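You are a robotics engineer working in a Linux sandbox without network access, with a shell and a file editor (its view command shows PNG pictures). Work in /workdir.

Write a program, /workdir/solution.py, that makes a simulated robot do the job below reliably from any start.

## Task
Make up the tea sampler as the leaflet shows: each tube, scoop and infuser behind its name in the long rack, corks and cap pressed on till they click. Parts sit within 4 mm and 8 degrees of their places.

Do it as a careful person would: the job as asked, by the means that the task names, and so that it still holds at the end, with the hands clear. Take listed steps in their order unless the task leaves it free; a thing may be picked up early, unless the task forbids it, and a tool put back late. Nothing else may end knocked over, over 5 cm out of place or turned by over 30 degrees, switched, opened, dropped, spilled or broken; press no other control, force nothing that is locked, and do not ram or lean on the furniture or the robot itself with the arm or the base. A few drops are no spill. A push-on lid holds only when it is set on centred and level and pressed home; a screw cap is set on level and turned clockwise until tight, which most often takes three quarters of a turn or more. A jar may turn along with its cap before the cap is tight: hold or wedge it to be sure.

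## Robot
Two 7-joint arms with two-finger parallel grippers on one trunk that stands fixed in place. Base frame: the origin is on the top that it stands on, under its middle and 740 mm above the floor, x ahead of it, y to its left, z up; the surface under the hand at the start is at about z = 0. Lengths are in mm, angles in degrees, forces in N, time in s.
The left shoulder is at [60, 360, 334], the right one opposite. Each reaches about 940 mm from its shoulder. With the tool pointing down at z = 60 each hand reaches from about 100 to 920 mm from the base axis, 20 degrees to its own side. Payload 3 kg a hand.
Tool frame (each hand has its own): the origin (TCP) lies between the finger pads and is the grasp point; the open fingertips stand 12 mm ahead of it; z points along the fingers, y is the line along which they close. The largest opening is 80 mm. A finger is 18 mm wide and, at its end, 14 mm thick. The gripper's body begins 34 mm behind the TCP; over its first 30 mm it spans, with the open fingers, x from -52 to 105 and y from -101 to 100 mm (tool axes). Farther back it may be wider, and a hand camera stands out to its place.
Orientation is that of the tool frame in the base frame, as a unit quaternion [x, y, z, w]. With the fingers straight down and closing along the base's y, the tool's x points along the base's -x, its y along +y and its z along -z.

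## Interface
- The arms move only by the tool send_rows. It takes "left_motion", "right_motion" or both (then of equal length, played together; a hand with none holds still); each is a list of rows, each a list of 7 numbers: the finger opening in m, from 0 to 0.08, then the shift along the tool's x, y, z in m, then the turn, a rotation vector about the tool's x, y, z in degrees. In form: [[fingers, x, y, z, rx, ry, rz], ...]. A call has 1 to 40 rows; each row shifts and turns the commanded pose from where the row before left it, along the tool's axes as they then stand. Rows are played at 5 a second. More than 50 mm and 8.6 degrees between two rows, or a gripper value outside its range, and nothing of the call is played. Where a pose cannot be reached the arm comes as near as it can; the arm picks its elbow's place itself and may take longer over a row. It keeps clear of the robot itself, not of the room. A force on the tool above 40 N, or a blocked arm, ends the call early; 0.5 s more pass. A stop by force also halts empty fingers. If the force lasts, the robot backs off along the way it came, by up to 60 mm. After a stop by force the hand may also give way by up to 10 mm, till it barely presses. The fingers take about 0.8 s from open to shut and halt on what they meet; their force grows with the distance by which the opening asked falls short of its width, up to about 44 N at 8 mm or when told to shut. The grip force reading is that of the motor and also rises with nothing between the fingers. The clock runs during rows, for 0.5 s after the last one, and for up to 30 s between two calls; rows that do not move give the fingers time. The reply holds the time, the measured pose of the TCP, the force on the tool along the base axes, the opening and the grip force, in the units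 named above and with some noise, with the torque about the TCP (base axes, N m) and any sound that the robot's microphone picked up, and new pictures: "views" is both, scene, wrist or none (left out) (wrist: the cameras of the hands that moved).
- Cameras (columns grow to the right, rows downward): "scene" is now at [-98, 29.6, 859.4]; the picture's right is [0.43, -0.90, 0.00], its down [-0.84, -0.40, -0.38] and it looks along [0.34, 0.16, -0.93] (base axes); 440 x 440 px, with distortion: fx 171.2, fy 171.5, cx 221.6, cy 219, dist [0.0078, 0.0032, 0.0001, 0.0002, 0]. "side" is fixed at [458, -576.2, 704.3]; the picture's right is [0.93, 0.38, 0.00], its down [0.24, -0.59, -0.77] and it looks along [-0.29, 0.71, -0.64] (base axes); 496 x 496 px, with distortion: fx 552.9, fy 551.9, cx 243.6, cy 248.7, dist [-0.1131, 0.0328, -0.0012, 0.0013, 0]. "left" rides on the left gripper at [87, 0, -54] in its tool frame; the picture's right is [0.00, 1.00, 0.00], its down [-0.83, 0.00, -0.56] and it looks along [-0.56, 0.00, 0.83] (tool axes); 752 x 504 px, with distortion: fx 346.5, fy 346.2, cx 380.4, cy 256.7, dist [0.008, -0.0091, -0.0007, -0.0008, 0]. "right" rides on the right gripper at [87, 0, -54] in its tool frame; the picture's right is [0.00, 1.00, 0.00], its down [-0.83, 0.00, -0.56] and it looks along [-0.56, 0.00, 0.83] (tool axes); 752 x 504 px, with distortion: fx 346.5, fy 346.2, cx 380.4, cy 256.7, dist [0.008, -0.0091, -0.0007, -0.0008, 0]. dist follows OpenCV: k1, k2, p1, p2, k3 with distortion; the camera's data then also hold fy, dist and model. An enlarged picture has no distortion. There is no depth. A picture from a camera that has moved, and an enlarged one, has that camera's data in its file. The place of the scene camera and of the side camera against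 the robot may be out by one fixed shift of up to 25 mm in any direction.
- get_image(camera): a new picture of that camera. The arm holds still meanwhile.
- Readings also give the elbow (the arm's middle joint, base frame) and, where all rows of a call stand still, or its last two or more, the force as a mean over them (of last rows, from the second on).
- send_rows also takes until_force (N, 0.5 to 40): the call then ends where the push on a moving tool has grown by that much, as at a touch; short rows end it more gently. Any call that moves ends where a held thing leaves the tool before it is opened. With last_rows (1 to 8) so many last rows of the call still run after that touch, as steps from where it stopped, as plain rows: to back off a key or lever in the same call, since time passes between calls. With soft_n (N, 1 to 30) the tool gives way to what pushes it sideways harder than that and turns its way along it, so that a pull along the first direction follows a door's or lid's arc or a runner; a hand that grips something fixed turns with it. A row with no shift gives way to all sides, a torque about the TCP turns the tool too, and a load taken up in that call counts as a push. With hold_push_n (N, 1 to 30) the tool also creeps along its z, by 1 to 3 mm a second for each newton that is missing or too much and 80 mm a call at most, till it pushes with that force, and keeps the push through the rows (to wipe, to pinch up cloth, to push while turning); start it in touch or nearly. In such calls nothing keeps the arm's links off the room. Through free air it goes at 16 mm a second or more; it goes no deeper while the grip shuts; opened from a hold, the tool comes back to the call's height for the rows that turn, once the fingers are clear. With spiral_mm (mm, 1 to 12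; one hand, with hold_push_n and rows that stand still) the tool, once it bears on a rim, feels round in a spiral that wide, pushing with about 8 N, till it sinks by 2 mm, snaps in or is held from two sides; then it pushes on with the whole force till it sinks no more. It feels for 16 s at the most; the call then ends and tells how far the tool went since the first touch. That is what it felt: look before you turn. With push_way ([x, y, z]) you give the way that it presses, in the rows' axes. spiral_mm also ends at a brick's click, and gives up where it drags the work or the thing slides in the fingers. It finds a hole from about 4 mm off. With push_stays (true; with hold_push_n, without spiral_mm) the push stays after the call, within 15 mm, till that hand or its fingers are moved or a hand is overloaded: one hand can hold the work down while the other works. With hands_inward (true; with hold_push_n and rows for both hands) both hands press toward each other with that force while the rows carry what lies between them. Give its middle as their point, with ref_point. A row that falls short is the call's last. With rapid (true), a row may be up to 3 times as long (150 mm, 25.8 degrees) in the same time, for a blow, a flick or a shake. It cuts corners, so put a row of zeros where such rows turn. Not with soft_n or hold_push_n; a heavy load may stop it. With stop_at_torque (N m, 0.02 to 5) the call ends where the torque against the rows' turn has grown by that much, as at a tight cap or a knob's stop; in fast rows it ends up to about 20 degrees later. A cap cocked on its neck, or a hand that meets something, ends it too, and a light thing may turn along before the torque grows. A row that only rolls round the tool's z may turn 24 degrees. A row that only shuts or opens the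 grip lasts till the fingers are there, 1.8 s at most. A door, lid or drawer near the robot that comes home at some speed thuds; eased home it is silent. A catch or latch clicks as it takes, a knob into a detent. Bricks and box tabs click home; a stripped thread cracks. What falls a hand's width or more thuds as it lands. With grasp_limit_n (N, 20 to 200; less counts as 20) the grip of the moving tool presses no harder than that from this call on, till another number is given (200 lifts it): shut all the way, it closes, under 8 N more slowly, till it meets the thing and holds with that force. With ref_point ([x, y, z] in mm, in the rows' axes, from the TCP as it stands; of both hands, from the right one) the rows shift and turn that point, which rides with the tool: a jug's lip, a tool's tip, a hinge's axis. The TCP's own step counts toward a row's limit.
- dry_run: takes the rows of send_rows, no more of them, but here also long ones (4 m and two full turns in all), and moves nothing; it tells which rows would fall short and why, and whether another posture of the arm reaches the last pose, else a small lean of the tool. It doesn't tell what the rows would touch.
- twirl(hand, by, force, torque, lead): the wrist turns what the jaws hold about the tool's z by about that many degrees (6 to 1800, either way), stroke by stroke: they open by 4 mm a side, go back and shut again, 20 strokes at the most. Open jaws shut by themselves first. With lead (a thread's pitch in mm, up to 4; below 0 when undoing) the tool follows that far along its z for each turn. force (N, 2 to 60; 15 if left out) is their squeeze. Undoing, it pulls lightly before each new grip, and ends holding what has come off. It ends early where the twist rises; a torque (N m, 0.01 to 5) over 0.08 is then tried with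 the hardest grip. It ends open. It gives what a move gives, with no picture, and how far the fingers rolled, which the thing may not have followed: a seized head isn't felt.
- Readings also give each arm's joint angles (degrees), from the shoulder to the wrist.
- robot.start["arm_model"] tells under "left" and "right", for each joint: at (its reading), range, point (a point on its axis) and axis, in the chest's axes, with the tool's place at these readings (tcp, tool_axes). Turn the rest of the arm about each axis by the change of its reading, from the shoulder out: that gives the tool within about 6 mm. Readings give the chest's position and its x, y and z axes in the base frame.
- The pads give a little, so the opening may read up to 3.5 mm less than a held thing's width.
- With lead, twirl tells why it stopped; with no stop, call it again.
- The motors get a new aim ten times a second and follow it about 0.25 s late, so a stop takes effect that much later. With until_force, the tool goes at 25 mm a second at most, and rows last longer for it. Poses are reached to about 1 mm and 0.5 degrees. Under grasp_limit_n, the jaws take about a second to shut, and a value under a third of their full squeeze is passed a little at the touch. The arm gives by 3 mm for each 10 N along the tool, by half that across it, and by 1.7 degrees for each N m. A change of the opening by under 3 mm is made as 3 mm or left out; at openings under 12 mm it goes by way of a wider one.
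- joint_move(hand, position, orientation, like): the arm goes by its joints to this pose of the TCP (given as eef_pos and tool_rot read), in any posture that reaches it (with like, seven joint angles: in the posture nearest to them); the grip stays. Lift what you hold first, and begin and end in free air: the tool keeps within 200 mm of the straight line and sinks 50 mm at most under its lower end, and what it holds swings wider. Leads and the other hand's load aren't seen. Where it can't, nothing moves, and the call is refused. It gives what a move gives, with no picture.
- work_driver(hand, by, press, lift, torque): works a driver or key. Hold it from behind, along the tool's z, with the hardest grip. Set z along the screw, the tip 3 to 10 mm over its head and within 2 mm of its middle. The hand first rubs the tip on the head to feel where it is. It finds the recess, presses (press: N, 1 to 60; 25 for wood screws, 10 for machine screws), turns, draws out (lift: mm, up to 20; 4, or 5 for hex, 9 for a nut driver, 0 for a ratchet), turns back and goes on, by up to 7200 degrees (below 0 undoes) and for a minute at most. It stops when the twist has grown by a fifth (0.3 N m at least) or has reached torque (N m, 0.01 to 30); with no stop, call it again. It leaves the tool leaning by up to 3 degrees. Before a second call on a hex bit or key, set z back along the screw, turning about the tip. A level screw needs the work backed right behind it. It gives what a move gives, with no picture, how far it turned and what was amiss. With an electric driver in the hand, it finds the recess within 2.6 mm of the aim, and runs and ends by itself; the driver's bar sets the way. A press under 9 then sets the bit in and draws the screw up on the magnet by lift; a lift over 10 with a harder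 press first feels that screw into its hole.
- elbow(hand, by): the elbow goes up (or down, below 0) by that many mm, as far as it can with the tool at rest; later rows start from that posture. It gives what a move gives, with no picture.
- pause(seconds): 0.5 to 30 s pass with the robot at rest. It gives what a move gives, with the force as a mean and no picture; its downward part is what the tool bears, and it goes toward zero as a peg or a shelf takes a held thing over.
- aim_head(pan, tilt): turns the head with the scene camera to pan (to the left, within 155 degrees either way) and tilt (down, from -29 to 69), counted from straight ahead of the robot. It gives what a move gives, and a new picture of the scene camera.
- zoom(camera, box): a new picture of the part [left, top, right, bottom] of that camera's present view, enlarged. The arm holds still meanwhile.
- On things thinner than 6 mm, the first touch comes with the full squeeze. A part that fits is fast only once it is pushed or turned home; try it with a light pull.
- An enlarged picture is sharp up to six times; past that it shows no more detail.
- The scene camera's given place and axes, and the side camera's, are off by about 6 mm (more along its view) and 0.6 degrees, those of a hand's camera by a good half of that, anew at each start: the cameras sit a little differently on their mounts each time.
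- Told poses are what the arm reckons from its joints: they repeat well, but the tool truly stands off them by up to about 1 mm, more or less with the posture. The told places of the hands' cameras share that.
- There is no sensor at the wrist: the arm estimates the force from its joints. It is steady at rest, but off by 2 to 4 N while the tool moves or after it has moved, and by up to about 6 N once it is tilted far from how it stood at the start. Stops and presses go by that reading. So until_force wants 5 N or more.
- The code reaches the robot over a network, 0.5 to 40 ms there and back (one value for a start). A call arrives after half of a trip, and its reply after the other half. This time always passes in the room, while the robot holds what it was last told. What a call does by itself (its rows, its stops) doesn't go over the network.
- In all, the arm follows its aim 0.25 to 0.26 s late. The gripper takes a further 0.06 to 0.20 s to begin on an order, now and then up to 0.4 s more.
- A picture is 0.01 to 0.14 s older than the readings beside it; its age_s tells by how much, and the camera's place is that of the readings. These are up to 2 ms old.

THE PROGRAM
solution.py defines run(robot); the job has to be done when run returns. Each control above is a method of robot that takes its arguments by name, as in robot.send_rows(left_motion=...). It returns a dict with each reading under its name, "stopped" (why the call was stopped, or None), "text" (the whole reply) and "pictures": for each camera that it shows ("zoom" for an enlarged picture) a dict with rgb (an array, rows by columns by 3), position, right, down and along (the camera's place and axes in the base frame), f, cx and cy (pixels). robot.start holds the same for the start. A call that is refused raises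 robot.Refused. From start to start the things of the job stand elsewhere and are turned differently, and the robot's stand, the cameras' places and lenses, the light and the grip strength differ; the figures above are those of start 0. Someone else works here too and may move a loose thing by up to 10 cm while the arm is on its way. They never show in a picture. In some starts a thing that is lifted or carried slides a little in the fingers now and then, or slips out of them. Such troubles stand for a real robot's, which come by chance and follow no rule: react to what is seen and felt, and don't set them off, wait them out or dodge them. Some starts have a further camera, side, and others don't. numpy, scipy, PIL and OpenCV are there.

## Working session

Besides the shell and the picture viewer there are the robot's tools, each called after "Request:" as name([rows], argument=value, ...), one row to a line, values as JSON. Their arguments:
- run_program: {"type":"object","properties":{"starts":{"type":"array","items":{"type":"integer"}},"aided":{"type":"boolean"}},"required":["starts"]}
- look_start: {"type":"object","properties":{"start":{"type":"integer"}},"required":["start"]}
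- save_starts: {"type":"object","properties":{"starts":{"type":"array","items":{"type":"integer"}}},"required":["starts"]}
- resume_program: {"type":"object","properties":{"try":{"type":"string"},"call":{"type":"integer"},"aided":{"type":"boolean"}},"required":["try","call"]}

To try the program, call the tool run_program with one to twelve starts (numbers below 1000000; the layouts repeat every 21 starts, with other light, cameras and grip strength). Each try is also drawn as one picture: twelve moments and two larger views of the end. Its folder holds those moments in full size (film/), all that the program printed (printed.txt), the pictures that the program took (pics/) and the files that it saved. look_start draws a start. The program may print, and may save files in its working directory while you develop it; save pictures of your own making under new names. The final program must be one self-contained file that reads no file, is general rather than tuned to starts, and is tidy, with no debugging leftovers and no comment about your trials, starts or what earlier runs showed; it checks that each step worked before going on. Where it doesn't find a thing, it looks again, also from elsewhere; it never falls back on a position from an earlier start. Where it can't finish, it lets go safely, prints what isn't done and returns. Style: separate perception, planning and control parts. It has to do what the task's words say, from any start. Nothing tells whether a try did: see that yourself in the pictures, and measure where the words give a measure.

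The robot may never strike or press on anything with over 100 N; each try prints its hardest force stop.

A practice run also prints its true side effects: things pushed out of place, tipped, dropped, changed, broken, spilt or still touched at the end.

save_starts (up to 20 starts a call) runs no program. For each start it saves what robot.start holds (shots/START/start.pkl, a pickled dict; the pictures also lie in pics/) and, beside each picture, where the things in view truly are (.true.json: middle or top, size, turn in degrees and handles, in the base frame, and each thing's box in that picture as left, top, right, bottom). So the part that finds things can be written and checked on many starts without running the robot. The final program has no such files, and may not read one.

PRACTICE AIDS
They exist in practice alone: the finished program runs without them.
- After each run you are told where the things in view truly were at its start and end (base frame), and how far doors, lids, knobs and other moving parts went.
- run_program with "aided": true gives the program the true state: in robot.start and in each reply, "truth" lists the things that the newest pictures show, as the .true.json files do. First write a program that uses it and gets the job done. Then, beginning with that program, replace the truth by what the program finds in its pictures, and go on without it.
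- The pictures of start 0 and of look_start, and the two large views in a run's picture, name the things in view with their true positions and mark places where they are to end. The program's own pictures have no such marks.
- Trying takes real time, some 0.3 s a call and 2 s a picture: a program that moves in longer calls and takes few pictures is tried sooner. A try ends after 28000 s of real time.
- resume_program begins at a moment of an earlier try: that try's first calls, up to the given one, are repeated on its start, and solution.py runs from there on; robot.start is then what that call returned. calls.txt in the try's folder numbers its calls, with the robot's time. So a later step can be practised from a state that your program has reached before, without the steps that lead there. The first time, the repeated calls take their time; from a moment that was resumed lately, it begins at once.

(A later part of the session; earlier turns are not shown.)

```bash
cd /workdir && wc -l dev/src/*.py && cat dev/build.sh && cat dev/src/00_head.py dev/src/70_job.py
```

```text
   119 dev/src/00_head.py
   185 dev/src/10_view.py
   155 dev/src/15_shapes.py
   217 dev/src/20_find.py
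   277 dev/src/25_scene.py
   134 dev/src/30_arm.py
   134 dev/src/35_route.py
    17 dev/src/40_reach.py
   342 dev/src/45_plan.py
    86 dev/src/50_rig.py
   357 dev/src/60_skills.py
   161 dev/src/70_job.py
  2184 total
#!/bin/bash
cd /workdir && cat dev/src/*.py dev/log.py > solution.py && python3 -m pyflakes solution.py 2>/dev/null; python3 -c "import ast;ast.parse(open('/workdir/solution.py').read())"
"""Makes up the tea sampler in the leaflet's order: tubes, corks, scoop, infuser, cap.

Parts of this file: geometry, perception, planning, control, and the job itself.
Lengths are in mm and angles in degrees, in the robot's base frame unless said otherwise.
"""
import copy
import itertools
from contextlib import suppress
from dataclasses import dataclass, field, replace
from functools import cached_property

import cv2
import numpy as np
from scipy import ndimage
from scipy.optimize import least_squares, linear_sum_assignment
from scipy.sparse.csgraph import dijkstra
from scipy.spatial.transform import Rotation

HANDS = ("left", "right")
UP = np.array([0.0, 0.0, 1.0])


# ======================================================================== geometry

def turn_z(angle):
    c, s = np.cos(np.radians(angle)), np.sin(np.radians(angle))
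    return np.array([[c, -s, 0.0], [s, c, 0.0], [0.0, 0.0, 1.0]])


def turn_by(vector):
    """Rotation matrix of a rotation vector in degrees."""
    return Rotation.from_rotvec(vector, degrees=True).as_matrix()


def turn_of(matrix):
    """Rotation vector, in degrees, of a rotation matrix."""
    return Rotation.from_matrix(matrix).as_rotvec(degrees=True)


def wrap(angle):
    return (angle + 180.0) % 360.0 - 180.0


def dot(a, b):
    return (a * b).sum(-1)


def norm(a):
    return np.linalg.norm(a, axis=-1)


def at_height(xy, z):
    return np.array([xy[0], xy[1], z], float)


def tool_axes(yaw, lean=0.0):
    """Fingers down, the camera facing `yaw`; a positive lean points the fingers that way too and lowers the camera."""
    return turn_z(yaw) @ np.diag([-1.0, 1.0, -1.0]) @ turn_by([0.0, -lean, 0.0])


@dataclass
class Block:
    """A box with rounded edges; with no width it is a rod, with no size a ball."""
    centre: np.ndarray
    half: tuple
    axes: np.ndarray = field(default_factory=lambda: np.eye(3))
    radius: float = 0.0

    def distance(self, points):
        inside = np.abs((points - self.centre) @ self.axes) - self.half
        return norm(np.maximum(inside, 0)) + np.minimum(inside.max(-1), 0) - self.radius


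@dataclass
class Can:
    """An upright cylinder, with a coat that rounds its edges."""
    centre: np.ndarray
    low: float
    high: float
    radius: float
    coat: float = 0.0

    def distance(self, points):
        out = norm(points[..., :2] - self.centre[:2]) - self.radius
        over = np.maximum(points[..., 2] - self.high, self.low - points[..., 2])
        return np.hypot(np.maximum(out, 0), np.maximum(over, 0)) + np.minimum(np.maximum(out, over), 0) - self.coat


def least_distance(points, blocks):
    return np.min([block.distance(points).min(-1) for block in blocks], 0)


def skin(x, y, z, pitch):
    """Points on the faces of the box that spans these three ranges."""
    ticks = [np.linspace(a, b, int(np.ceil((b - a) / pitch)) + 1) for a, b in (x, y, z)]
    grid = np.stack(np.meshgrid(*ticks, indexing="ij"), -1)
    outer = np.ones(grid.shape[:3], bool)
    outer[1:-1, 1:-1, 1:-1] = False
    return grid[outer]


HAND_BODY = np.concatenate([skin((-22, 22), (-102, 102), (-100, -34), 11), skin((-52, -28), (-19, 19), (-82, -42), 9),
                            skin((22, 72), (-6, 6), (-95, -68), 12), skin((76, 108), (-20, 20), (-76, -43), 9)])


def guard_balls(opening):
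    """The balls (x, y, z, radius) by which the robot keeps a hand off itself, in the tool frame."""
    half = np.array([(0.6, opening / 2 + 3.8, -2, 12.6), (0, 79.3, -52, 20.5), (0, 63, -108.5, 32.8)])
    return np.concatenate([half, half * [1, -1, 1, 1], [(91, 0, -70.4, 14.8), (-40, 0, -62, 15.8)]])


def finger_parts(opening):
    """Points on the tips and the shanks of both fingers, in the tool frame."""
    tip = skin((-9, 9), (0, 14), (-6, 12), 4.7)
    shank = np.concatenate([skin((-9.5, 9.5), (3, 16), (-12, -8), 6), skin((-10, 10), (7, 21), (-22, -18), 7),
                            skin((-11, 11), (6, 27), (-34, -28), 7)])
    return [(part + [0, opening / 2, 0]) * [1, side, 1] for side in (1, -1) for part in (tip, shank)]


# ======================================================================== the job

STEPS = ([(tea, tea) for tea in TEAS] + [("cork", tea) for tea in TEAS]
         + [("scoop", "scoop"), ("infuser", "infuser"), ("cap", "infuser")])  # which part goes to which hole
SURVEY = {"left": (600, 350, 100), "right": (-400, -180, 40)}  # where across the table each hand looks
SURVEY_ANGLES = ((6, 0), (28, 75), (28, -75), (25, 0))  # slant and yaw of the camera, survey after survey
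RACK_ANGLES = (((30, 90), (10, 0), (30, -90)), ((25, 45), (25, -45), (20, 135)), ((35, 0), (15, -90), (15, 90)))


class Job:
    def __init__(self, robot):
        self.rig, self.scene = Rig(robot), Scene()
        self.worker = Worker(self.rig, self.scene)

    def joints(self):
        return {hand: self.rig.joints(hand) for hand in HANDS}

    # ------------------------------------------------------------ finding things

    def survey(self, slant, yaw):
        """Each hand's views of the table."""
        return {hand: [view for y in places for view in self.worker.look_at(hand, np.array([285.0, y, 0]), 500, slant, yaw)]
                for hand, places in SURVEY.items()}

    def calibrate_hand(self, hand, wide, pose):
        """Finds how this hand's camera sits. Gives the rack's pose and the close views of it."""
        close = []
        for angles in RACK_ANGLES:
            close += [view for angle in angles for view in self.worker.look_at(hand, at_height(pose, RACK_TOP), 280, *angle)]
            fit = calibrate(close + wide[1:], pose)
            note("calibrated", fit.values[:9].round(2).tolist(), round(fit.support, 2))
            if fit.support > 0.6:
                self.rig.mount[hand] = fit.values[:6]
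                for view in wide:
                    view.set_mount(self.rig.mount[hand])
                return fit.values[6:9], close
        raise Setback(f"the {hand} camera gives no clear view of the rack")

    def find_everything(self):
        """Looks over the table, and again from elsewhere, till the rack and all parts are found."""
        scene, wide = self.scene, {hand: [] for hand in HANDS}
        for angles in SURVEY_ANGLES:
            wide = {hand: wide[hand] + more for hand, more in self.survey(*angles).items()}
            views = wide["left"] + wide["right"]
            if scene.rack is None:
                pose, close = find_rack(views), []
                if pose is None:
                    continue
                for hand in reversed(HANDS):
                    pose, own = self.calibrate_hand(hand, wide[hand], pose)
                    close += own
                scene.rack = right_way_round(close, pose)
            scene.ground = Ground(views)
            scene.leaflets = find_leaflets(scene.ground)
            read_stands(views, scene)
            read_stoppers(views, scene)
            note("parts", len(scene.parts))
            if not scene.missing():
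                return
        if set(scene.missing()) - {"cork", "cap"}:  # a stopper may still come to light when the stands are empty
            raise Setback("not found: " + ", ".join(["the rack"] if scene.rack is None else scene.missing()))

    def find_stoppers_again(self):
        """Looks over the table anew, as stoppers may have dropped or been moved."""
        views = []
        for angles in SURVEY_ANGLES:
            views += sum(self.survey(*angles).values(), [])
            read_stoppers(views, self.scene)
            note("again", len(self.scene.parts), [(p.middle.round().tolist(), p.place.tilt) for p in self.scene.parts if p.kind.plug and not p.place.hole])
            if not {"cork", "cap"} & set(self.scene.missing()):
                return

    # ------------------------------------------------------------ the steps

    def make_room(self):
        """Brings those stoppers into the open that the filled rack would hem in."""
        for stopper in [part for part in self.scene.parts if part.kind.plug]:
            carry = early_carry(self.scene, stopper, self.joints())
            if carry:
                note("EARLY", stopper.name, stopper.place.foot.round(), carry.hold.key, carry.pick.turn, round(carry.mark, 2), round(carry.pick.sight, 2))
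                self.worker.carry(stopper, carry)

    def filled(self, name, hole):
        part = self.scene.at(hole, stopper=bool(KINDS[name].plug))
        return part if part and part.name == name else None

    def choose(self, name, hole):
        """A part of this name and its next carry towards the hole. A stand that hems it in is first drawn back."""
        for part in candidates(self.scene, name, hole):
            drag = part.kind.plug and clearing_drag(self.scene, part, self.joints())
            if drag:
                note("DRAG", drag[0].name, drag[1].hold.key, drag[1].pick.turn, round(drag[1].mark, 2))
                self.worker.drag(*drag)
            carry = Planner(self.scene, part, self.joints()).plan(self.scene.seat(hole, name if part.kind.plug else None))
            if carry:
                return part, carry
        raise Setback(f"no {name} found that can be brought to its place")

    def make_fast(self, stopper):
        """Sets a stopper straight that has not clicked, with the jaws now this way and now that."""
        for turn in (45, -45, 0, 60, -60):
            regrip = stopper.flaw and Planner(self.scene, stopper, self.joints()).regrip(stopper.place.yaw + turn)
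            if regrip:
                note("RESEAT", regrip[0].key, regrip[1].turn, round(regrip[1].mark, 2))
                self.worker.reseat(stopper, *regrip)
            if stopper.flaw != "sits askew":
                return

    def deliver(self, name, hole):
        """Brings a part of this name to the hole, by way of a stopover where that is needed."""
        for _ in range(5):
            part = self.filled(name, hole)
            if part and part.kind.plug:
                return self.make_fast(part)
            if part and not part.flaw:
                return
            part, carry = self.choose(name, hole)
            note("CARRY", part.name, part.place.foot.round(), "to", carry.target.hole, carry.hold.key, carry.pick.turn, carry.put.turn, round(carry.mark, 2), round(carry.pick.sight, 2), round(carry.put.sight, 2))
            self.worker.carry(part, carry)
        if not self.filled(name, hole):
            raise Rethink(f"the {name} got no further than a stopover")

    def persist(self, action, *arguments):
        """Carries out an action. After a setback it clears the hands, looks again and tries anew, a few times."""
        patience, in_doubt = 6.0, False
        while True:
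            try:
                self.worker.clear_hands()
                if in_doubt and self.scene.ground:
                    self.find_stoppers_again()
                in_doubt = False
                return action(*arguments)
            except Setback as setback:
                note("SETBACK", arguments, setback); print("SETBACK", *arguments, round(self.rig.reading["time_s"]), str(setback)[:50])
                in_doubt |= not isinstance(setback, Rethink)
                patience -= 0.4 if isinstance(setback, Rethink) else 1.0
                if patience <= 0:
                    raise

    def run(self):
        for hand in HANDS:
            x, y, _ = self.rig.pose(hand)[0]
            self.rig.line(hand, np.array([min(x, 500), y, 380]))
        try:
            self.persist(self.find_everything)
            self.persist(self.make_room)
            for step in STEPS:
                self.persist(self.deliver, *step)
        except Setback as setback:
            print("Stopped:", setback)
        self.worker.withdraw()
        self.report()

    def report(self):
        left = [f"{name} to the {hole} hole" for name, hole in STEPS if not self.filled(name, hole)]
        left += [f"the {part.name} at the {part.place.hole} hole {part.flaw}" for part in self.scene.parts if part.flaw]
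        print("Not done: " + "; ".join(left) if left else "The tea sampler is made up.")


def run(robot):
    Job(robot).run()
```

```bash
cd /workdir && cat dev/src/60_skills.py
```

```text
TOUCH = 7.0  # N: a guarded move ends at this push
SEEN, GLIMPSED = 0.45, 0.35  # shares of an outline that tell where a thing is, and that it is there
# Where a hole is felt for, one after the other: along and across the jaws.
FEEL = sorted((np.array([1.7 * (i + j % 2 / 2), 1.6 * j]) for i in range(-4, 5) for j in range(-3, 4)),
              key=lambda offset: norm(offset * [1, 1.2]))[:35]


class Worker:
    """Moves the arms about the scene, and takes and sets parts."""

    def __init__(self, rig, scene):
        self.rig, self.scene = rig, scene
        self.rng = np.random.default_rng(0)
        self.held = None  # the part in a hand, how it is held, and the stance in which it was taken
        self.way_back = None  # for a hand that is down among the things: the hand, a clear height, and its hover

    # ------------------------------------------------------------ travelling and looking

    def space(self, hand, load=None):
        return Space(hand, self.rig.joints(other_hand(hand)), self.scene.airspace(), load)

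    def step_to(self, space, joints):
        """One leg of a route, by a joint move or else straight. True if it ends in about this posture."""
        rig, hand = self.rig, space.hand
        pose = tool_pose(hand, joints)
        if not rig.swing(hand, joints) and space.comfort(follow(hand, rig.joints(hand), *pose))[0] > 0 and rig.reaches(hand, *pose):
            self.move(hand, *pose, step=30.0)
        return np.abs(rig.joints(hand) - joints).max() < 20 and norm(rig.pose(hand)[0] - pose[0]) < 10

    def travel(self, hand, goals, load=None):
        """Goes to the first of these postures to which a way is found. False if there is none."""
        space = self.space(hand, load)
        for attempt, goal in enumerate((goals * 6)[:6]):
            path = space.route(self.rig.joints(hand), goal, self.rng, attempt >= 3, 25.0 - 2.5 * attempt)
            note("route", hand, path and len(path))
            if path and all(self.step_to(space, joints) for joints in path):
                return True
        return False

    def park(self, hand):
        if np.abs(self.rig.joints(hand) - PARK).max() > 15 and not self.travel(hand, [PARK]):
            raise Setback(f"the {hand} arm finds no way back")

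    def look_at(self, hand, target, distance, slant, yaw):
        """A list of the view of this target, empty if the hand gets to no such vantage."""
        self.park(other_hand(hand))
        goals = vantages(self.space(hand), self.rig.joints(hand), target, distance, slant, yaw)
        return [self.rig.look(hand, opening=80.0)] if self.travel(hand, goals) else []

    def sight_part(self, part, view, reach, screens):
        """How much of the part's outline shows near its place in this view. Corrects the place if that is enough."""
        place, support = locate([view], part.kind, part.place, screens, reach)
        note("see", part.name, (place.foot - part.place.foot).round(1), round(support, 2))
        if support > SEEN:
            part.place = replace(place, foot=at_height(place.foot, part.place.foot[2]))
        return support

    def sight_target(self, part, target, view, screens):
        """The target as this view shows it, and how much of its outline shows."""
        scene, host = self.scene, self.scene.at(target.hole)
        if part.kind.plug:
            known = host.place.foot
            support = self.sight_part(host, view, 5.0, screens + scene.screens(host))
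            way = view.position - known - BAND_HIGH * UP
            if abs(way[2]) < 0.3 * norm(way):  # a level view tells the bearing but not the range
                way = at_height(way, 0) / norm(way[:2])
                host.place = replace(host.place, foot=host.place.foot - (host.place.foot - known) @ way * way)
            return replace(target, foot=at_height(host.place.foot, target.foot[2])), support
        pose, support = locate_rack([view], scene, target.hole, screens + scene.screens(part))
        before = scene.seat(target.hole).foot
        if support > SEEN:
            scene.move_rack(pose)
        note("rack", (scene.seat(target.hole).foot - before).round(1), round(support, 2))
        return scene.seat(target.hole), support

    def shows_from_elsewhere(self, part):
        hand = HANDS[int(part.middle[1] < 0)]
        return any(self.sight_part(part, view, 6.0, self.scene.screens(part)) > SEEN
                   for yaw in (0, 70, -70) for view in self.look_at(hand, part.middle, 280, 22, yaw))

    def check_attitude(self, part):
        """Takes note of how a part in the rack is turned, and of a flaw if it leans or faces amiss."""
        seat = self.scene.seat(part.place.hole)
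        hand = HANDS[int(seat.foot[1] < 0)]
        views = [view for swing in (-25, 25)
                 for view in self.look_at(hand, seat.foot + 100 * UP, 200, 35, seat.yaw + 180 + swing)]
        fit = views and attitude(views, part.kind, seat)
        note("attitude", fit and (fit.values.round(1), round(fit.support, 2)))
        if fit and fit.support > SEEN and norm(fit.values) > 5.5:
            part.place, part.flaw = replace(seat, yaw=seat.yaw + fit.values[2]), "sits askew"

    # ------------------------------------------------------------ going down and up

    def move(self, hand, position=None, axes=None, **options):
        if not self.rig.line(hand, position, axes, **options):
            raise Setback(self.rig.fault)

    def bar(self, hand, tcp, axes, setback):
        """Gives up a pose for good."""
        self.scene.barred.append((hand, tcp, axes))
        raise setback

    def check_reach(self, hand, tcp, axes):
        if not self.rig.reaches(hand, tcp, axes):
            self.bar(hand, tcp, axes, Rethink("out of reach"))

    def hover(self, hold, stance, place, load=None):
        if not self.travel(hold.hand, [stance.hover], load):
            self.bar(hold.hand, *hold.pose(place, stance.turn), Rethink("no way there"))

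    def draw_near(self, hand, stance, tcp, axes):
        """From the stance's hover to where the hand takes its last look over this pose."""
        self.check_reach(hand, tcp + stance.look * UP, axes)
        self.way_back = hand, tcp[2] + stance.look, stance.hover
        self.move(hand, tcp + stance.look * UP, axes, step=20.0)

    def lift(self):
        """Straight up to where the hand took its last look."""
        hand, height, _ = self.way_back
        tcp = self.rig.aim[hand][0]
        self.move(hand, at_height(tcp, max(tcp[2], height)), step=15.0)

    def return_to_hover(self):
        (hand, _, hover), self.way_back = self.way_back, None
        self.move(hand, *tool_pose(hand, hover), step=25.0)

    # ------------------------------------------------------------ taking

    def holding(self):
        return bool(self.held) and self.rig.width(self.held[1].hand) > 8

    def check_hold(self):
        if not self.holding():
            raise Setback("the part has slipped out")

    def check_lie(self, stopper, views, screens):
        """Takes note if a stopper stands or lies otherwise than was thought."""
        place, support = settle_stopper(views, stopper.kind, stopper.middle, screens, stopper.place)
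        note("lie", round(support, 2), place.tilt, round(place.yaw))
        if support > 0.6 and not (place.tilt == stopper.place.tilt and place.points_like(stopper.place)):
            stopper.place = place
            raise Rethink(f"the {stopper.name} lies otherwise")

    def approach(self, part, hold, stance):
        """Brings the open hand close over the part, and corrects the part's place by what the camera sees."""
        rig, hand, screens = self.rig, hold.hand, self.scene.screens(part)
        self.hover(hold, stance, part.place)
        views = [rig.look(hand, opening=hold.opening)]
        first = self.sight_part(part, views[0], 6.0, screens)
        self.draw_near(hand, stance, *hold.pose(part.place, stance.turn))
        views.append(rig.look(hand))
        last = self.sight_part(part, views[1], 3.5, screens)
        if stance.sight > 0.4:
            if part.kind.plug:
                self.check_lie(part, views, screens)
            if last < SEEN if part.kind.plug else max(first, last) < GLIMPSED:
                self.bar(hand, *hold.pose(part.place, stance.turn), Setback(f"the {part.name} is not where it was"))

    def grip(self, part, hold, stance):
        rig, hand = self.rig, hold.hand
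        self.approach(part, hold, stance)
        tcp, axes = hold.pose(part.place, stance.turn)
        self.move(hand, tcp + 32 * UP, axes, step=12.0)
        self.check_reach(hand, tcp, axes)
        if not rig.line(hand, tcp, step=5.0, until_force=TOUCH) and norm(rig.pose(hand)[0] - tcp) > 2.5:
            self.bar(hand, tcp, axes, Setback(f"something is in the way to the {part.name}"))
        self.move(hand, opening=0.0, rest=1)
        note("grip", rig.width(hand), (rig.pose(hand)[0] - tcp).round(1), rig.force(hand), rig.reading[f"{hand}_finger_force"])
        if not hold.fits(rig.width(hand)):
            self.move(hand, opening=hold.opening, rest=3)
            raise Setback(f"the fingers missed the {part.name}")

    def take(self, part, hold, stance):
        self.grip(part, hold, stance)
        self.held = part, hold, stance
        self.lift()
        self.return_to_hover()
        self.check_hold()

    def drag(self, tool, carry):
        """Draws a stand along the table by the tool that stands in it."""
        rig, hand = self.rig, carry.hold.hand
        self.park(other_hand(hand))
        shift = carry.target.foot - tool.place.foot
        self.grip(tool, carry.hold, carry.pick)
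        start = rig.aim[hand][0]
        rig.line(hand, start + shift, step=3.0, until_force=10.0)
        note("drag", (rig.pose(hand)[0] - start).round(1), rig.force(hand))
        shift *= np.clip(((rig.pose(hand)[0] - start) @ shift / norm(shift) - 2.0) / norm(shift), 0, 1)
        rig.line(hand, start + shift, step=3.0)  # back a little, till the tool stands upright
        self.scene.draw_stand(tool, shift)
        self.move(hand, opening=carry.hold.opening, rest=2)
        self.lift()
        self.sight_part(tool, rig.look(hand), 5.0, self.scene.screens(tool))
        self.return_to_hover()

    # ------------------------------------------------------------ setting

    def bring(self, part, hold, stance, target):
        """Carries the held part over the target and lines it up. Gives the target as it was seen."""
        rig, hand, supports = self.rig, hold.hand, []
        self.hover(hold, stance, target, hold.load())
        self.check_hold()
        for last in (False, True):
            tcp, axes = hold.pose(target, stance.turn)
            if last:
                self.draw_near(hand, stance, tcp, axes)
                self.check_reach(hand, tcp, axes)
            if target.hole and (last or norm(rig.pose(hand)[0] - tcp - stance.look * UP) > 20):
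                view = rig.look(hand)
                target, support = self.sight_target(part, target, view, [hold.body(view.tcp, view.tool_axes)])
                supports.append(support)
        self.check_hold()
        if supports and max(supports) < GLIMPSED and stance.sight > 0.6:
            self.bar(hand, tcp, axes, Setback(f"the place for the {part.name} is not where it was"))
        return target

    def feel_in(self, hand, depth, tcp, axes):
        """Lowers the held part till it is well under a rim `depth` over its goal, feeling about for the hole.

        Gives the spot where it went in, or None if something stands on the rim.
        """
        rig = self.rig
        aside = np.array([np.cross(axes[:, 1], UP), axes[:, 1]])
        above = min(rig.pose(hand)[0][2] - tcp[2], depth + 28)
        for offset in FEEL:
            spot = tcp + offset @ aside
            self.move(hand, spot + above * UP, axes, step=12.0)
            rig.line(hand, spot + 0.5 * UP, step=3.0, until_force=TOUCH)
            self.check_hold()
            height = rig.pose(hand)[0][2] - tcp[2]
            note("feel", tuple(offset.round(1).tolist()), (rig.pose(hand)[0] - tcp).round(1), rig.force(hand))
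            if height < 0.6 * depth or not depth:
                return spot
            if height > depth + 11:
                return None
            above = max(height, depth) + 6
            self.move(hand, spot + above * UP)
        raise Setback("the part doesn't go in")

    def press(self, hand, home, limit):
        """Pushes straight down on the spot `home`, ever harder up to `limit` N, till a click is heard."""
        rig, aim = self.rig, home - 3 * UP
        while not rig.clicked and aim[2] > home[2] - 30:
            aim = aim - 1.5 * UP
            free = rig.line(hand, aim, step=2.0, rest=1)
            off = rig.pose(hand)[0] - home
            note("press", round(home[2] - aim[2]), off.round(1), rig.force(hand), rig.reading.get("heard"))
            if not free or rig.force(hand)[2] > limit or off[2] < -6:
                break
            aim = aim - 0.7 * at_height(off, 0)  # the arm gives sideways too
        rig.line(hand, at_height(home, rig.pose(hand)[0][2]))

    def press_from_above(self, hand, stopper):
        """Presses a stopper with the shut fingertips. Gives how high over its seat it stays."""
        tcp, axes = self.rig.aim[hand]
        tip = finger_parts(0)[0] * [1, 0, 1] @ axes.T
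        home = stopper.place.foot + stopper.kind.height * UP - tip[tip[:, 2] < tip[:, 2].min() + 1].mean(0)
        self.move(hand, at_height(tcp, home[2] + 18), step=12.0)
        self.move(hand, home + 18 * UP, opening=0.0, rest=5)
        self.rig.line(hand, home, step=2.0, until_force=TOUCH)
        self.press(hand, at_height(home, self.rig.pose(hand)[0][2]), 34.0)
        return self.rig.pose(hand)[0][2] - home[2]

    def press_home(self, stopper, hold, tcp):
        """Presses the stopper between the fingers into its seat and lets go of it. False if none is felt there."""
        self.press(hold.hand, tcp, 25.0)
        self.move(hold.hand, opening=hold.opening, rest=2)
        self.held = None
        proud = 0.0 if self.rig.clicked else self.press_from_above(hold.hand, stopper)
        note("proud", round(proud, 1), self.rig.clicked)
        stopper.flaw = None if self.rig.clicked else "sits askew" if proud > 2.0 else "has not been heard to click"
        return self.rig.clicked or proud > -5.0

    def set_down(self, part, hold, stance, target):
        rig, hand = self.rig, hold.hand
        target = self.bring(part, hold, stance, target)
        tcp, axes = hold.pose(target, stance.turn)
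        rig.clicked, to_press = False, bool(part.kind.plug and target.hole)
        tcp = self.feel_in(hand, target.depth, tcp - hold.skew(stance.turn) * axes[:, 1], axes)
        if tcp is None:
            if to_press:
                self.scene.parts.append(Part(part.name, target, "sits askew"))  # one that slipped out has landed there
            raise Setback(f"the place for the {part.name} is taken")
        part.place, part.flaw = target, "is not pressed home" if to_press else None
        if to_press:
            there = self.press_home(part, hold, tcp)
            self.lift()
        else:
            self.move(hand, opening=hold.opening, rest=2)
            self.held = None
            self.lift()
            there = self.sight_part(part, rig.look(hand), 5.0, self.scene.screens(part)) > SEEN
        self.return_to_hover()
        if not there and (to_press or not self.shows_from_elsewhere(part)):
            self.scene.parts.remove(part)
            raise Setback(f"the {part.name} is not where it was put")

    def reseat(self, stopper, hold, stance):
        """Grips a stopper where it sits, which sets it straight along the jaws, and presses it home."""
        rig, hand = self.rig, hold.hand
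        self.park(other_hand(hand))
        tcp, axes = hold.pose(stopper.place, stance.turn)
        self.hover(hold, stance, stopper.place)
        self.move(hand, opening=hold.opening)
        self.draw_near(hand, stance, tcp, axes)
        rig.line(hand, tcp + 3 * UP, step=4.0, until_force=TOUCH)
        rig.clicked = False
        self.move(hand, opening=0.0, rest=1)
        note("regrip", rig.width(hand), (rig.pose(hand)[0] - tcp).round(1), rig.force(hand))
        there = self.press_home(stopper, hold, rig.aim[hand][0] - 3 * UP)
        self.lift()
        self.return_to_hover()
        if not there:
            self.scene.parts.remove(stopper)
            raise Setback(f"the {stopper.name} is not where it was put")

    def carry(self, part, carry):
        self.park(other_hand(carry.hold.hand))
        self.take(part, carry.hold, carry.pick)
        self.set_down(part, carry.hold, carry.put, carry.target)
        if part.name == "scoop" and part.place.hole:
            self.check_attitude(part)

    # ------------------------------------------------------------ after a setback

    def clear_hands(self):
        """The hand goes back up, and what it still holds goes back to where it came from."""
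        if self.way_back:
            self.lift()
            self.return_to_hover()
        if self.holding():
            part, hold, stance = self.held
            self.set_down(part, hold, stance, part.place)
        self.held = None

    def let_go(self):
        """Lowers what a hand still holds till it rests on something, opens the fingers and lifts the hand."""
        if self.holding():
            rig, hand = self.rig, self.held[1].hand
            tcp = rig.pose(hand)[0]
            rig.line(hand, at_height(tcp, 15.0), step=6.0, until_force=TOUCH)
            rig.line(hand, opening=self.held[1].opening, rest=3)
            rig.line(hand, tcp, step=15.0)
        self.held = None

    def withdraw(self):
        """Empties the hands, come what may, and takes the arms out of the way."""
        with suppress(Setback):
            self.clear_hands()
        self.let_go()
        with suppress(Setback):
            self.clear_hands()
            for hand in HANDS:
                self.park(hand)
```

```bash
cd /workdir && cat dev/src/45_plan.py dev/src/50_rig.py
```

```text
# ======================================================================== planning: carrying a part

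PARK = np.array([0.0, -45, 0, 80, 0, 70, 0])  # upright, out of the other arm's way
TRAVEL_HEIGHT = 150.0  # of the lowest point of a hand and its load
LOOK_HEIGHTS = (50.0, 28.0, 10.0)  # from how far over its goal a hand may take its last look
LEANS = (0, 15, -15, 30, -30, 10, -10, 20, -20, 25, -25, 5, -5, 35, -35, 40, -40, 45, -45, 50, -50, 55, -55, 60, -60)
RIGHTING_LEANS = (60, 75, 90, -75, 50, 70, 80, 45, 55, 65, 85, 40, -70, -80, -90, 100, -100, 110, -110)
FLIPPING_LEANS, SHORT_OF_LEVEL = (135, -160, 130, -155), 22.0  # a stopper on its head is laid down; it falls the last bit
TIP_HOLDS = ((0, 0), (4, 3), (8, -3), (8, 3), (4, 9))  # mm back and up: in a tight spot the very fingertips take a stopper
WAYS_UP = ((0, 0), (9, 0), (0, 50), (18, 0), (9, 90), (27, 0))  # tilt and shift away from the near shoulder
GOOD, WEAK = 0.5, 0.15  # a mark that needs no bettering, and that of a last resort
STAND_SHIFT = 38.0  # how far a stand may be drawn back from a stopper that it hems in


class Hold:
    """How a hand holds a part that it takes at `place`.

    The lean counts from the vertical or, if the hand is `righting` a toppled part by a quarter turn, from the part's axis.
    """

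    def __init__(self, hand, kind, place, lean, righting=False, tip=(0, 0)):
        self.hand, self.kind, self.lean, self.righting, self.tip = hand, kind, lean, righting, tip
        self.key = hand, lean, righting, tip
        self.askew, self.flipping = place.tilt > 0 and not righting, place.tilt == 180 and righting
        self.opening = 2 * kind.radius + 11 + 8 * self.askew
        self.fingers = np.concatenate(finger_parts(self.opening))
        self.guards = np.concatenate([guard_balls(self.opening), guard_balls(2 * kind.radius)])
        self.up = tool_axes(0, lean)[2]
        self.grip = 0.6 * kind.height if self.askew else kind.grip - 12 - (finger_parts(0)[0] @ self.up).min()
        upward = self.axes(place, self.turns(place).flat[0])[2]
        lowest = (place.foot + self.grip * place.axes[:, 2])[2] + (self.fingers @ upward).min()
        self.shift = max(3.5 - lowest, 0) * upward  # of the TCP off the part's axis, to keep the fingers off the table
        self.shift += np.array([-tip[0] * np.sign(lean), 0, tip[1]]) @ tool_axes(0, lean)

    def turns(self, place):
        """The turns against the part with which the hand may stand at this place, in groups of near ones."""
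        if place.lying and self.righting:
            return np.array([[180.0 * (self.lean < 0)]])
        if self.kind is KINDS["scoop"]:
            return np.array([[turn] for turn in np.arange(-180, 180, 7.5) if self.firmness(turn) > 0])
        return np.arange(-180.0, 180, 15)[:, None] + [0, 3, -3, 6, -6]

    def firmness(self, turn):
        """A mark for the grip, which is weak on a stopper's very edge, or with a pad on the scoop's cut-away side."""
        if self.kind is KINDS["scoop"]:
            return np.interp(abs(np.cos(np.radians(turn))), [0.2, 0.4, 0.5], [0, WEAK, 1])
        return WEAK if self.tip is TIP_HOLDS[-1] else 1.0

    def axes(self, place, turn):
        tilt = place.tilt * self.righting + SHORT_OF_LEVEL * (self.flipping and place.lying)
        return replace(place, tilt=tilt).axes @ tool_axes(turn, self.lean)

    def tcp(self, place, axes):
        return place.foot + self.grip * place.axes[:, 2] + axes @ self.shift

    def pose(self, place, turn):
        axes = self.axes(place, turn)
        return self.tcp(place, axes), axes

    def fits(self, width):
        """Whether shut fingers this far apart have the part as they should."""
        slack = 8.0 if self.askew else 2.0
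        return -slack - 3 < width - 2 * self.kind.radius < slack

    def skew(self, turn):
        """How far the part's foot stands off along the tool's y: a pad on its cut-away side holds the scoop aslant."""
        return 4.5 * np.sin(np.radians(turn)) ** 3 * (self.kind is KINDS["scoop"])

    def body(self, tcp, axes):
        """The held part as a block, with the tool at this pose."""
        middle = (self.kind.height / 2 - self.grip) * self.up - self.shift
        return Block(tcp + axes @ middle, (3, 3, self.kind.height / 2 - self.kind.radius + 5),
                     axes @ tool_axes(0, self.lean).T, self.kind.radius - 2)

    def load(self):
        kind = self.kind
        centres = (np.linspace(kind.radius, kind.height - kind.radius, 4) - self.grip)[:, None] * self.up - self.shift
        return Load(np.c_[centres, np.full(4, kind.radius)], self.up, 20.0 if kind is TUBE else 180.0)


@dataclass
class Stance:
    """How a hand stands at a place, and the posture over it where its travel ends."""
    turn: float
    hover: np.ndarray
    look: float  # from this height it takes its last look and comes straight down
    sight: float  # how much that look shows
    mark: float


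@dataclass
class Carry:
    """One hand's way to take a part to `target`."""
    hold: Hold
    target: Place
    pick: Stance
    put: Stance
    merit: float

    @property
    def mark(self):
        return min(self.pick.mark, self.put.mark)


class Planner:
    """Plans how one part gets from where it is to another place, the arms being at `joints`."""

    def __init__(self, scene, part, joints):
        self.scene, self.part, self.joints = scene, part, joints
        self.solids, self.screens = scene.solids(part), scene.screens(part)
        self.known = {}

    def room(self, hold, tcp, axes):
        """For each of these poses 1 if the hand has ample room there, 0 or less if it has none."""
        near = [block for block in self.solids + ROBOT_BLOCKS if block.distance(tcp[0] + 40 * UP) < 160]
        fingers, body = (points @ axes.swapaxes(1, 2) + tcp[:, None] for points in (hold.fingers, HAND_BODY))
        close = [block for block in near if block.distance(tcp[0]) < 80] + [TOP]
        balls = hold.guards[:, :3] @ axes.swapaxes(1, 2) + tcp[:, None]
        marks = [np.ones(len(tcp)), (least_distance(fingers, close) - 1.5) / 3.5,
                 np.interp(least_distance(body, near + [TOP, self.scene.ground]), [-15, -2, 3, 7], [-4, 0, 0.1, 1]),
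                 *(((zone.distance(balls) - hold.guards[:, 3]).min(1) + 1) / 9 for zone in ZONES[hold.hand])]
        marks += [(norm(turn_of(axes @ its_axes.T)) + norm((tcp - its_tcp)[:, :2]) - 10) / 30
                  for hand, its_tcp, its_axes in self.scene.barred if hand == hold.hand]
        return np.min(marks, 0)

    def sight(self, hold, place, tcp, axes, loaded, look):
        """How much the camera sees, from `look` mm higher, of what the hand is making for."""
        kind, screens = self.part.kind, self.screens
        eye = tcp + look * UP + axes @ CAMERA_PLACE
        if loaded and not place.hole:
            return 1.0
        if loaded:
            host = self.scene.at(place.hole) if kind.plug else None
            screens = self.scene.screens(host or self.part) + [hold.body(tcp + look * UP, axes)]
            kind, place = (host.kind, host.place) if host else (None, place)
        if kind is TUBE and norm((eye - place.foot)[:2]) < 35:
            return 0.0
        outline = (kind.outline((eye - place.foot) @ place.axes) if kind
                   else Outline.circle(place.depth * UP, HOLES[place.hole][1]))
        if not outline.lighter.any():
            return 0.0
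        points = outline.placed(place.foot, place.axes).points[::2]
        local = (points - eye) @ axes @ CAMERA_AXES
        screens = [block for block in screens if block.distance((eye + points[0]) / 2) < 150]
        return np.mean((np.abs(local[:, :2]) < [1.0, 0.66] * local[:, 2:]).all(1) & in_sight(eye, points, screens + [TOP]))

    def stances(self, hold, place, loaded):
        """The usable stances at this place, for taking the part or, if `loaded`, for bringing it."""
        key = hold.key, place, loaded
            self.known[key] = [stance for turns in hold.turns(place) for stance in self.stances_near(hold, place, loaded, turns)]

    def stances_near(self, hold, place, loaded, turns):
        """The stances with the roomiest of these turns."""
        all_axes = np.array([hold.axes(place, turn) for turn in turns])
        tcps = hold.tcp(place, all_axes)
        rooms = self.room(hold, tcps[:1], all_axes[:1])
        if rooms[0] < -3 or not len(postures(hold.hand, tcps[0], all_axes[0])):
            return []
        if rooms[0] < 1:
            rooms = self.room(hold, tcps, all_axes)
        turn, tcp, axes, room = (values[rooms.argmax()] for values in (turns, tcps, all_axes, rooms))
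        space = Space(hold.hand, PARK, self.solids)
        low = postures(hold.hand, tcp, axes) if room > 0 else []
        comfort = space.comfort(low[None], hand_too=False) if len(low) else np.zeros(0)
        low = [low[i] for i in np.argsort(-comfort)[:24] if comfort[i] > 0]
        if not low:
            return []
        looks = np.array(LOOK_HEIGHTS) + place.depth if loaded else np.array(LOOK_HEIGHTS[:1])
        for look in looks:
            sight = self.sight(hold, place, tcp, axes, loaded, look)
            if sight > 0.4:
                break
        near = follow(hold.hand, low, tcp + look * UP, axes, step=40.0)
        marks = np.minimum(space.comfort(np.concatenate([[low], near]), hand_too=False), min(room, 0.2 + 0.8 * sight, hold.firmness(turn)))
        found = []
        for top, top_axes, leeway in self.ways_up(hold, tcp + look * UP, axes):
            path = follow(hold.hand, near[-1], top, top_axes, step=40.0)
            risen = np.minimum(space.comfort(path, hand_too=False), np.minimum(marks, leeway))
            found += [Stance(turn, hover, look, sight, mark) for hover, mark in zip(path[-1], risen) if mark > 0]
            if risen.max() >= min(marks.max(), GOOD):
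                break
        return found

    def ways_up(self, hold, tcp, axes):
        """Hover poses over this pose, each with a mark for the way there: straight up, or off the near shoulder."""
        balls = hold.load().balls
        away = at_height(tcp - WRIST_TO_TCP * axes[:, 2] - SHOULDER * [1, -np.sign(tcp[1]), 1], 0)
        away /= norm(away)
        for tilt, shift in WAYS_UP:
            if tilt > hold.load().tilt:
                continue
            turn = tilt * np.cross(UP, away)
            upward = (turn_by(turn) @ axes)[2]
            lowest = tcp[2] + min((np.r_[HAND_BODY, hold.fingers] @ upward).min(), (balls[:, :3] @ upward - balls[:, 3]).min())
            shares = np.array([0.15, 0.3, 0.5, 0.75, 1.0])
            tcps = tcp + shares[:, None] * (max(TRAVEL_HEIGHT - lowest, 0) * UP + shift * away)
            all_axes = turn_by(shares[:, None] * turn) @ axes
            leeway = 1.0
            if tilt or shift:
                carried = least_distance(balls[:, :3] @ all_axes.swapaxes(1, 2) + tcps[:, None], self.solids + ROBOT_BLOCKS)
                leeway = min(self.room(hold, tcps, all_axes).min(), (carried.min() - hold.kind.radius - 3) / 5, 0.6)
            if leeway > 0:
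                yield tcps[-1], all_axes[-1], leeway

    def carry(self, hold, origin, target, floor):
        """The best carry with this hold and a mark over `floor`, or None."""
        ends = {(origin, False): [], (target, True): []}
        for end in sorted(ends, key=lambda end: (hold.key, *end) not in self.known):
            ends[end] = [stance for stance in self.stances(hold, *end) if stance.mark > floor]
            if not ends[end]:
                return None
        picks, puts = ends.values()
        (mark_a, turn_a, hover_a), (mark_b, turn_b, hover_b) = (
            [np.array([getattr(stance, name) for stance in stances]) for name in ("mark", "turn", "hover")]
            for stances in (picks, puts))
        merit = (np.minimum(np.minimum(mark_a[:, None], mark_b), 0.7) + 0.1 * (mark_a[:, None] + mark_b)
                 - joint_distance(hover_a[:, None], hover_b) / 1500 - abs(hold.lean) / 300 - hold.tip[0] / 60
                 - joint_distance(hover_a, self.joints[hold.hand])[:, None] / 2000)
        if self.part.name == "scoop" or hold.askew:
            twist = np.abs(turn_a[:, None] - turn_b)
            merit = np.where(twist > 3, -np.inf, merit - twist / 30)
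        a, b = np.unravel_index(merit.argmax(), merit.shape)
        return Carry(hold, target, picks[a], puts[b], merit[a, b]) if np.isfinite(merit[a, b]) else None

    def direct(self, origin, target, floor=0.0):
        """The best carry by either hand with a mark over `floor`, or None."""
        best, turn = None, origin.tilt - target.tilt
        for holds in self.holds(origin, turn > 0, not target.hole) if turn < 180 else []:
            if max(best.mark if best else 0, floor) >= min(GOOD, holds[0].firmness(0)):
                break
            for carry in filter(None, (self.carry(hold, origin, target, floor) for hold in holds)):
                if not best or carry.merit > best.merit:
                    best = carry
        return best

    def holds(self, place, righting, tips_too):
        """Pairs of holds, one for each hand, the plainest first."""
        for tip in TIP_HOLDS if tips_too and self.part.kind.plug and not place.tilt else TIP_HOLDS[:1]:
            for lean in (RIGHTING_LEANS if place.lying else FLIPPING_LEANS) if righting else LEANS:
                yield [Hold(hand, self.part.kind, place, lean, righting, tip) for hand in HANDS]

    def ease(self):
        """The mark, up to GOOD, of the best way to take the part where it is."""
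        best = 0.0
        for holds in self.holds(self.part.place, False, True):
            if best >= min(GOOD, holds[0].firmness(0)):
                break
            best = max([best] + [stance.mark for hold in holds for stance in self.stances(hold, self.part.place, False)])
        return min(best, GOOD)

    def regrip(self, bearing):
        """The hold and stance in which the jaws close on the part most nearly along this bearing, or None."""
        place = self.part.place
        options = [(hold, stance) for holds in itertools.islice(self.holds(place, False, False), 5)
                   for hold in holds for stance in self.stances(hold, place, False)]
        return max(options, default=None, key=lambda pair: min(pair[1].mark, GOOD) - abs(pair[0].lean) / 200
                   + abs(np.sin(np.radians(place.yaw + pair[1].turn - bearing))))

    def stopovers(self, target):
        """Places where the part can be set down to be taken anew, those that both hands reach best first."""
        scene, part = self.scene, self.part
        if part.kind is TUBE:
            places = [scene.seat(hole) for hole in TEAS if hole != target.hole and not scene.at(hole)]
            return sorted(places, key=lambda place: abs(place.foot[1]))[:4]
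        if part.kind.plug:
            spots = free_spots(scene, self.solids)[:3]
            if part.place.tilt:
                return [on_table(part.kind, spot, 90, yaw) for spot in spots for yaw in (0, 90, 180, 270)]
            return [Place(spot) for spot in spots]
        return [replace(part.place, yaw=part.place.yaw + turn) for turn in range(30, 360, 30)]

    def plan(self, target):
        """The carry that takes the part to the target or, if that is much easier, to a stopover; or None."""
        best = self.direct(self.part.place, target)
        to_beat = best.mark + 0.15 if best else 0.0
        for stopover in self.stopovers(target):
            if to_beat >= GOOD:
                break
            second = self.direct(stopover, target, to_beat)
            first = second and self.direct(self.part.place, stopover, to_beat)
            if first:
                best, to_beat = first, min(first.mark, second.mark) + 0.1
        if self.part.place.tilt == 180:
            for spot in free_spots(self.scene, self.solids)[:3]:
                best = best or self.direct(self.part.place, on_table(self.part.kind, spot, 180))
        return best


def free_spots(scene, solids):
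    """Spots on the bare table before the robot, well apart, those with most room around them first."""
    grid = grid_of(np.array([[180.0, -260], [480, 260]]), 10.0)
    spots = np.concatenate([grid, np.full(grid.shape[:2] + (1,), 30.0)], -1)
    room = np.min([block.distance(spots) for block in solids if block is not TOP] + [scene.ground.distance(spots) + 15], 0)
    score = np.where(room > 40, np.minimum(room, 110) - np.abs(grid[..., 1]) / 10, 0)
    return [at_height(grid[cell], 0) for cell in peaks(score, grid, 0, 50)]


def candidates(scene, name, hole):
    """The parts of this name that may go to the hole; of corks first the one that leaves all with short ways."""
    parts = [part for part in scene.named(name) if not (part.kind.plug and part.place.hole)]
    if len(parts) < 2:
        return parts
    holes = [tea for tea in TEAS if not scene.at(tea, stopper=True)]
    cost = np.array([[norm(part.middle - scene.seat(other).foot) ** 2 for other in holes] for part in parts])
    allotted = {parts[i]: holes[j] for i, j in zip(*linear_sum_assignment(cost))}
    return sorted(parts, key=lambda part: (allotted.get(part) != hole, norm(part.middle - scene.seat(hole).foot)))


def early_carry(scene, stopper, joints):
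    """The carry that brings a stopper into the open, if the filled rack would make it harder to take; else None."""
    filled = copy.copy(scene)
    filled.parts = [Part(part.name, scene.seat(part.name)) if part.kind is TUBE or (stopper.name == "cap" and not part.kind.plug)
                    else part for part in scene.parts]
    late = Planner(filled, stopper, joints).ease()
    if late >= GOOD:
        return None
    planner = Planner(scene, stopper, joints)
    return next(filter(None, (planner.direct(stopper.place, place, late + 0.05) for place in planner.stopovers(None))), None)


def clearing_drag(scene, stopper, joints):
    """The tool by which to draw its stand back from a stopper that it hems in, and the carry that does so; else None."""
    ease = Planner(scene, stopper, joints).ease()
    for tool in scene.named("scoop") + scene.named("infuser") if ease < WEAK else []:
        if tool.place.hole or scene.stand_of(tool) in scene.drawn:
            continue
        after = copy.deepcopy(scene)
        twin = after.parts[scene.parts.index(tool)]
        stand = after.stands[scene.stand_of(tool)]
        after.draw_stand(twin, STAND_SHIFT * stand.axes[:, 0])
        edge = skin((stand.half[0] - STAND_SHIFT, stand.half[0]), (-stand.half[1], stand.half[1]), (8, 9), 8) @ stand.axes.T
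        others = [block for block in after.solids(twin)[1:] if block is not stand] + [scene.ground]
        if least_distance(edge + stand.centre, others) > 3:
            planner = Planner(after, after.parts[scene.parts.index(stopper)], joints)
            carry = planner.ease() > ease + 0.1 and Planner(scene, tool, joints).direct(tool.place, twin.place)
            if carry:
                return tool, carry
    return None


# ======================================================================== control

class Setback(Exception):
    """A step did not work out; the job looks again and tries anew."""


class Rethink(Setback):
    """A plan turned out not to fit, with nothing disturbed; the job plans anew."""


class Rig:
    """The robot's controls in terms of poses in the base frame, with its latest readings."""

    def __init__(self, robot):
        self.robot, self.reading = robot, robot.start
        self.aim = {hand: self.pose(hand) for hand in HANDS}  # the commanded pose, from which rows go on
        self.opening = {hand: min(self.width(hand), 80.0) for hand in HANDS}
        self.mount = {hand: np.zeros(6) for hand in HANDS}
        self.fault = None  # why the last rows did not get to their end
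        self.clicked = False  # set when a click is heard

    def pose(self, hand):
        return (np.array(self.reading[f"{hand}_eef_pos"], float),
                Rotation.from_quat(self.reading[f"{hand}_tool_rot"]).as_matrix())

    def joints(self, hand):
        return np.array(self.reading[f"{hand}_joint angles"], float)

    def force(self, hand):
        return np.array(self.reading.get(f"{hand}_mean force", self.reading[f"{hand}_ft_force"]), float)

    def width(self, hand):
        return self.reading[f"{hand}_width"]

    def rows(self, hand, position, axes, step, most=40):
        """The rows of a straight move from the commanded pose."""
        start, start_axes = self.aim[hand]
        turn = turn_of(start_axes.T @ axes)
        count = min(int(max(norm(position - start) / step, norm(turn) / 7)) + 1, most)
        shifts = [(position - start) @ start_axes @ turn_by(turn * i / count) / 1000 for i in range(count)]
        return [[self.opening[hand] / 1000, *(np.r_[shift, turn] / count).tolist()] for shift in shifts]

    def reaches(self, hand, position, axes):
        """Whether the robot would make this straight move in full."""
        return "fall short" not in self.robot.dry_run(**{f"{hand}_motion": self.rows(hand, position, axes, 10.0)})["text"]

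    def line(self, hand, position=None, axes=None, opening=None, step=40.0, rest=0, **options):
        """Moves the TCP straight to a pose, `step` mm a row, and rests for some rows. False if it didn't get there."""
        start, start_axes = self.aim[hand]
        position, axes = start if position is None else position, start_axes if axes is None else axes
        if opening is not None:
            self.opening[hand] = opening
        motion = self.rows(hand, position, axes, step, 40 - rest) + [[self.opening[hand] / 1000] + [0.0] * 6] * rest
        self.reading = self.robot.send_rows(**{f"{hand}_motion": motion}, **options)
        self.clicked |= any(sound in str(self.reading.get("heard")) for sound in ("snap", "click"))
        self.fault = self.reading["stopped"] or ("out of reach" if "out of reach" in self.reading["text"] else None)
        if not self.fault:
            self.aim[hand] = position, axes
        elif "row's line" in self.fault:
            share = (self.pose(hand)[0] - start) @ (position - start) / max(norm(position - start) ** 2, 1e-6)
            self.aim[hand] = start + share * (position - start), start_axes @ turn_by(share * turn_of(start_axes.T @ axes))
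        else:
            self.aim[hand] = self.pose(hand)
        return not self.fault

    def look(self, hand, position=None, **options):
        """The hand camera's view, taken at rest after a straight move to `position`, if one is given."""
        if not self.line(hand, position, rest=1, views="wrist", **options):
            raise Setback(self.fault)
        return View(self.reading["pictures"][hand], self.pose(hand)[0], self.width(hand), self.mount[hand])

    def swing(self, hand, joints):
        """Goes to a posture, or the robot's nearest one, by a joint move. False if the robot refused it."""
        position, axes = tool_pose(hand, joints)
        try:
            self.reading = self.robot.joint_move(hand=hand, position=position.tolist(), like=joints.tolist(),
                                                 orientation=Rotation.from_matrix(axes).as_quat().tolist())
        except self.robot.Refused:
            return False
        if self.reading["stopped"]:
            self.aim[hand] = self.pose(hand)
            raise Setback(self.reading["stopped"])
        self.aim[hand] = position, axes
        return True
```

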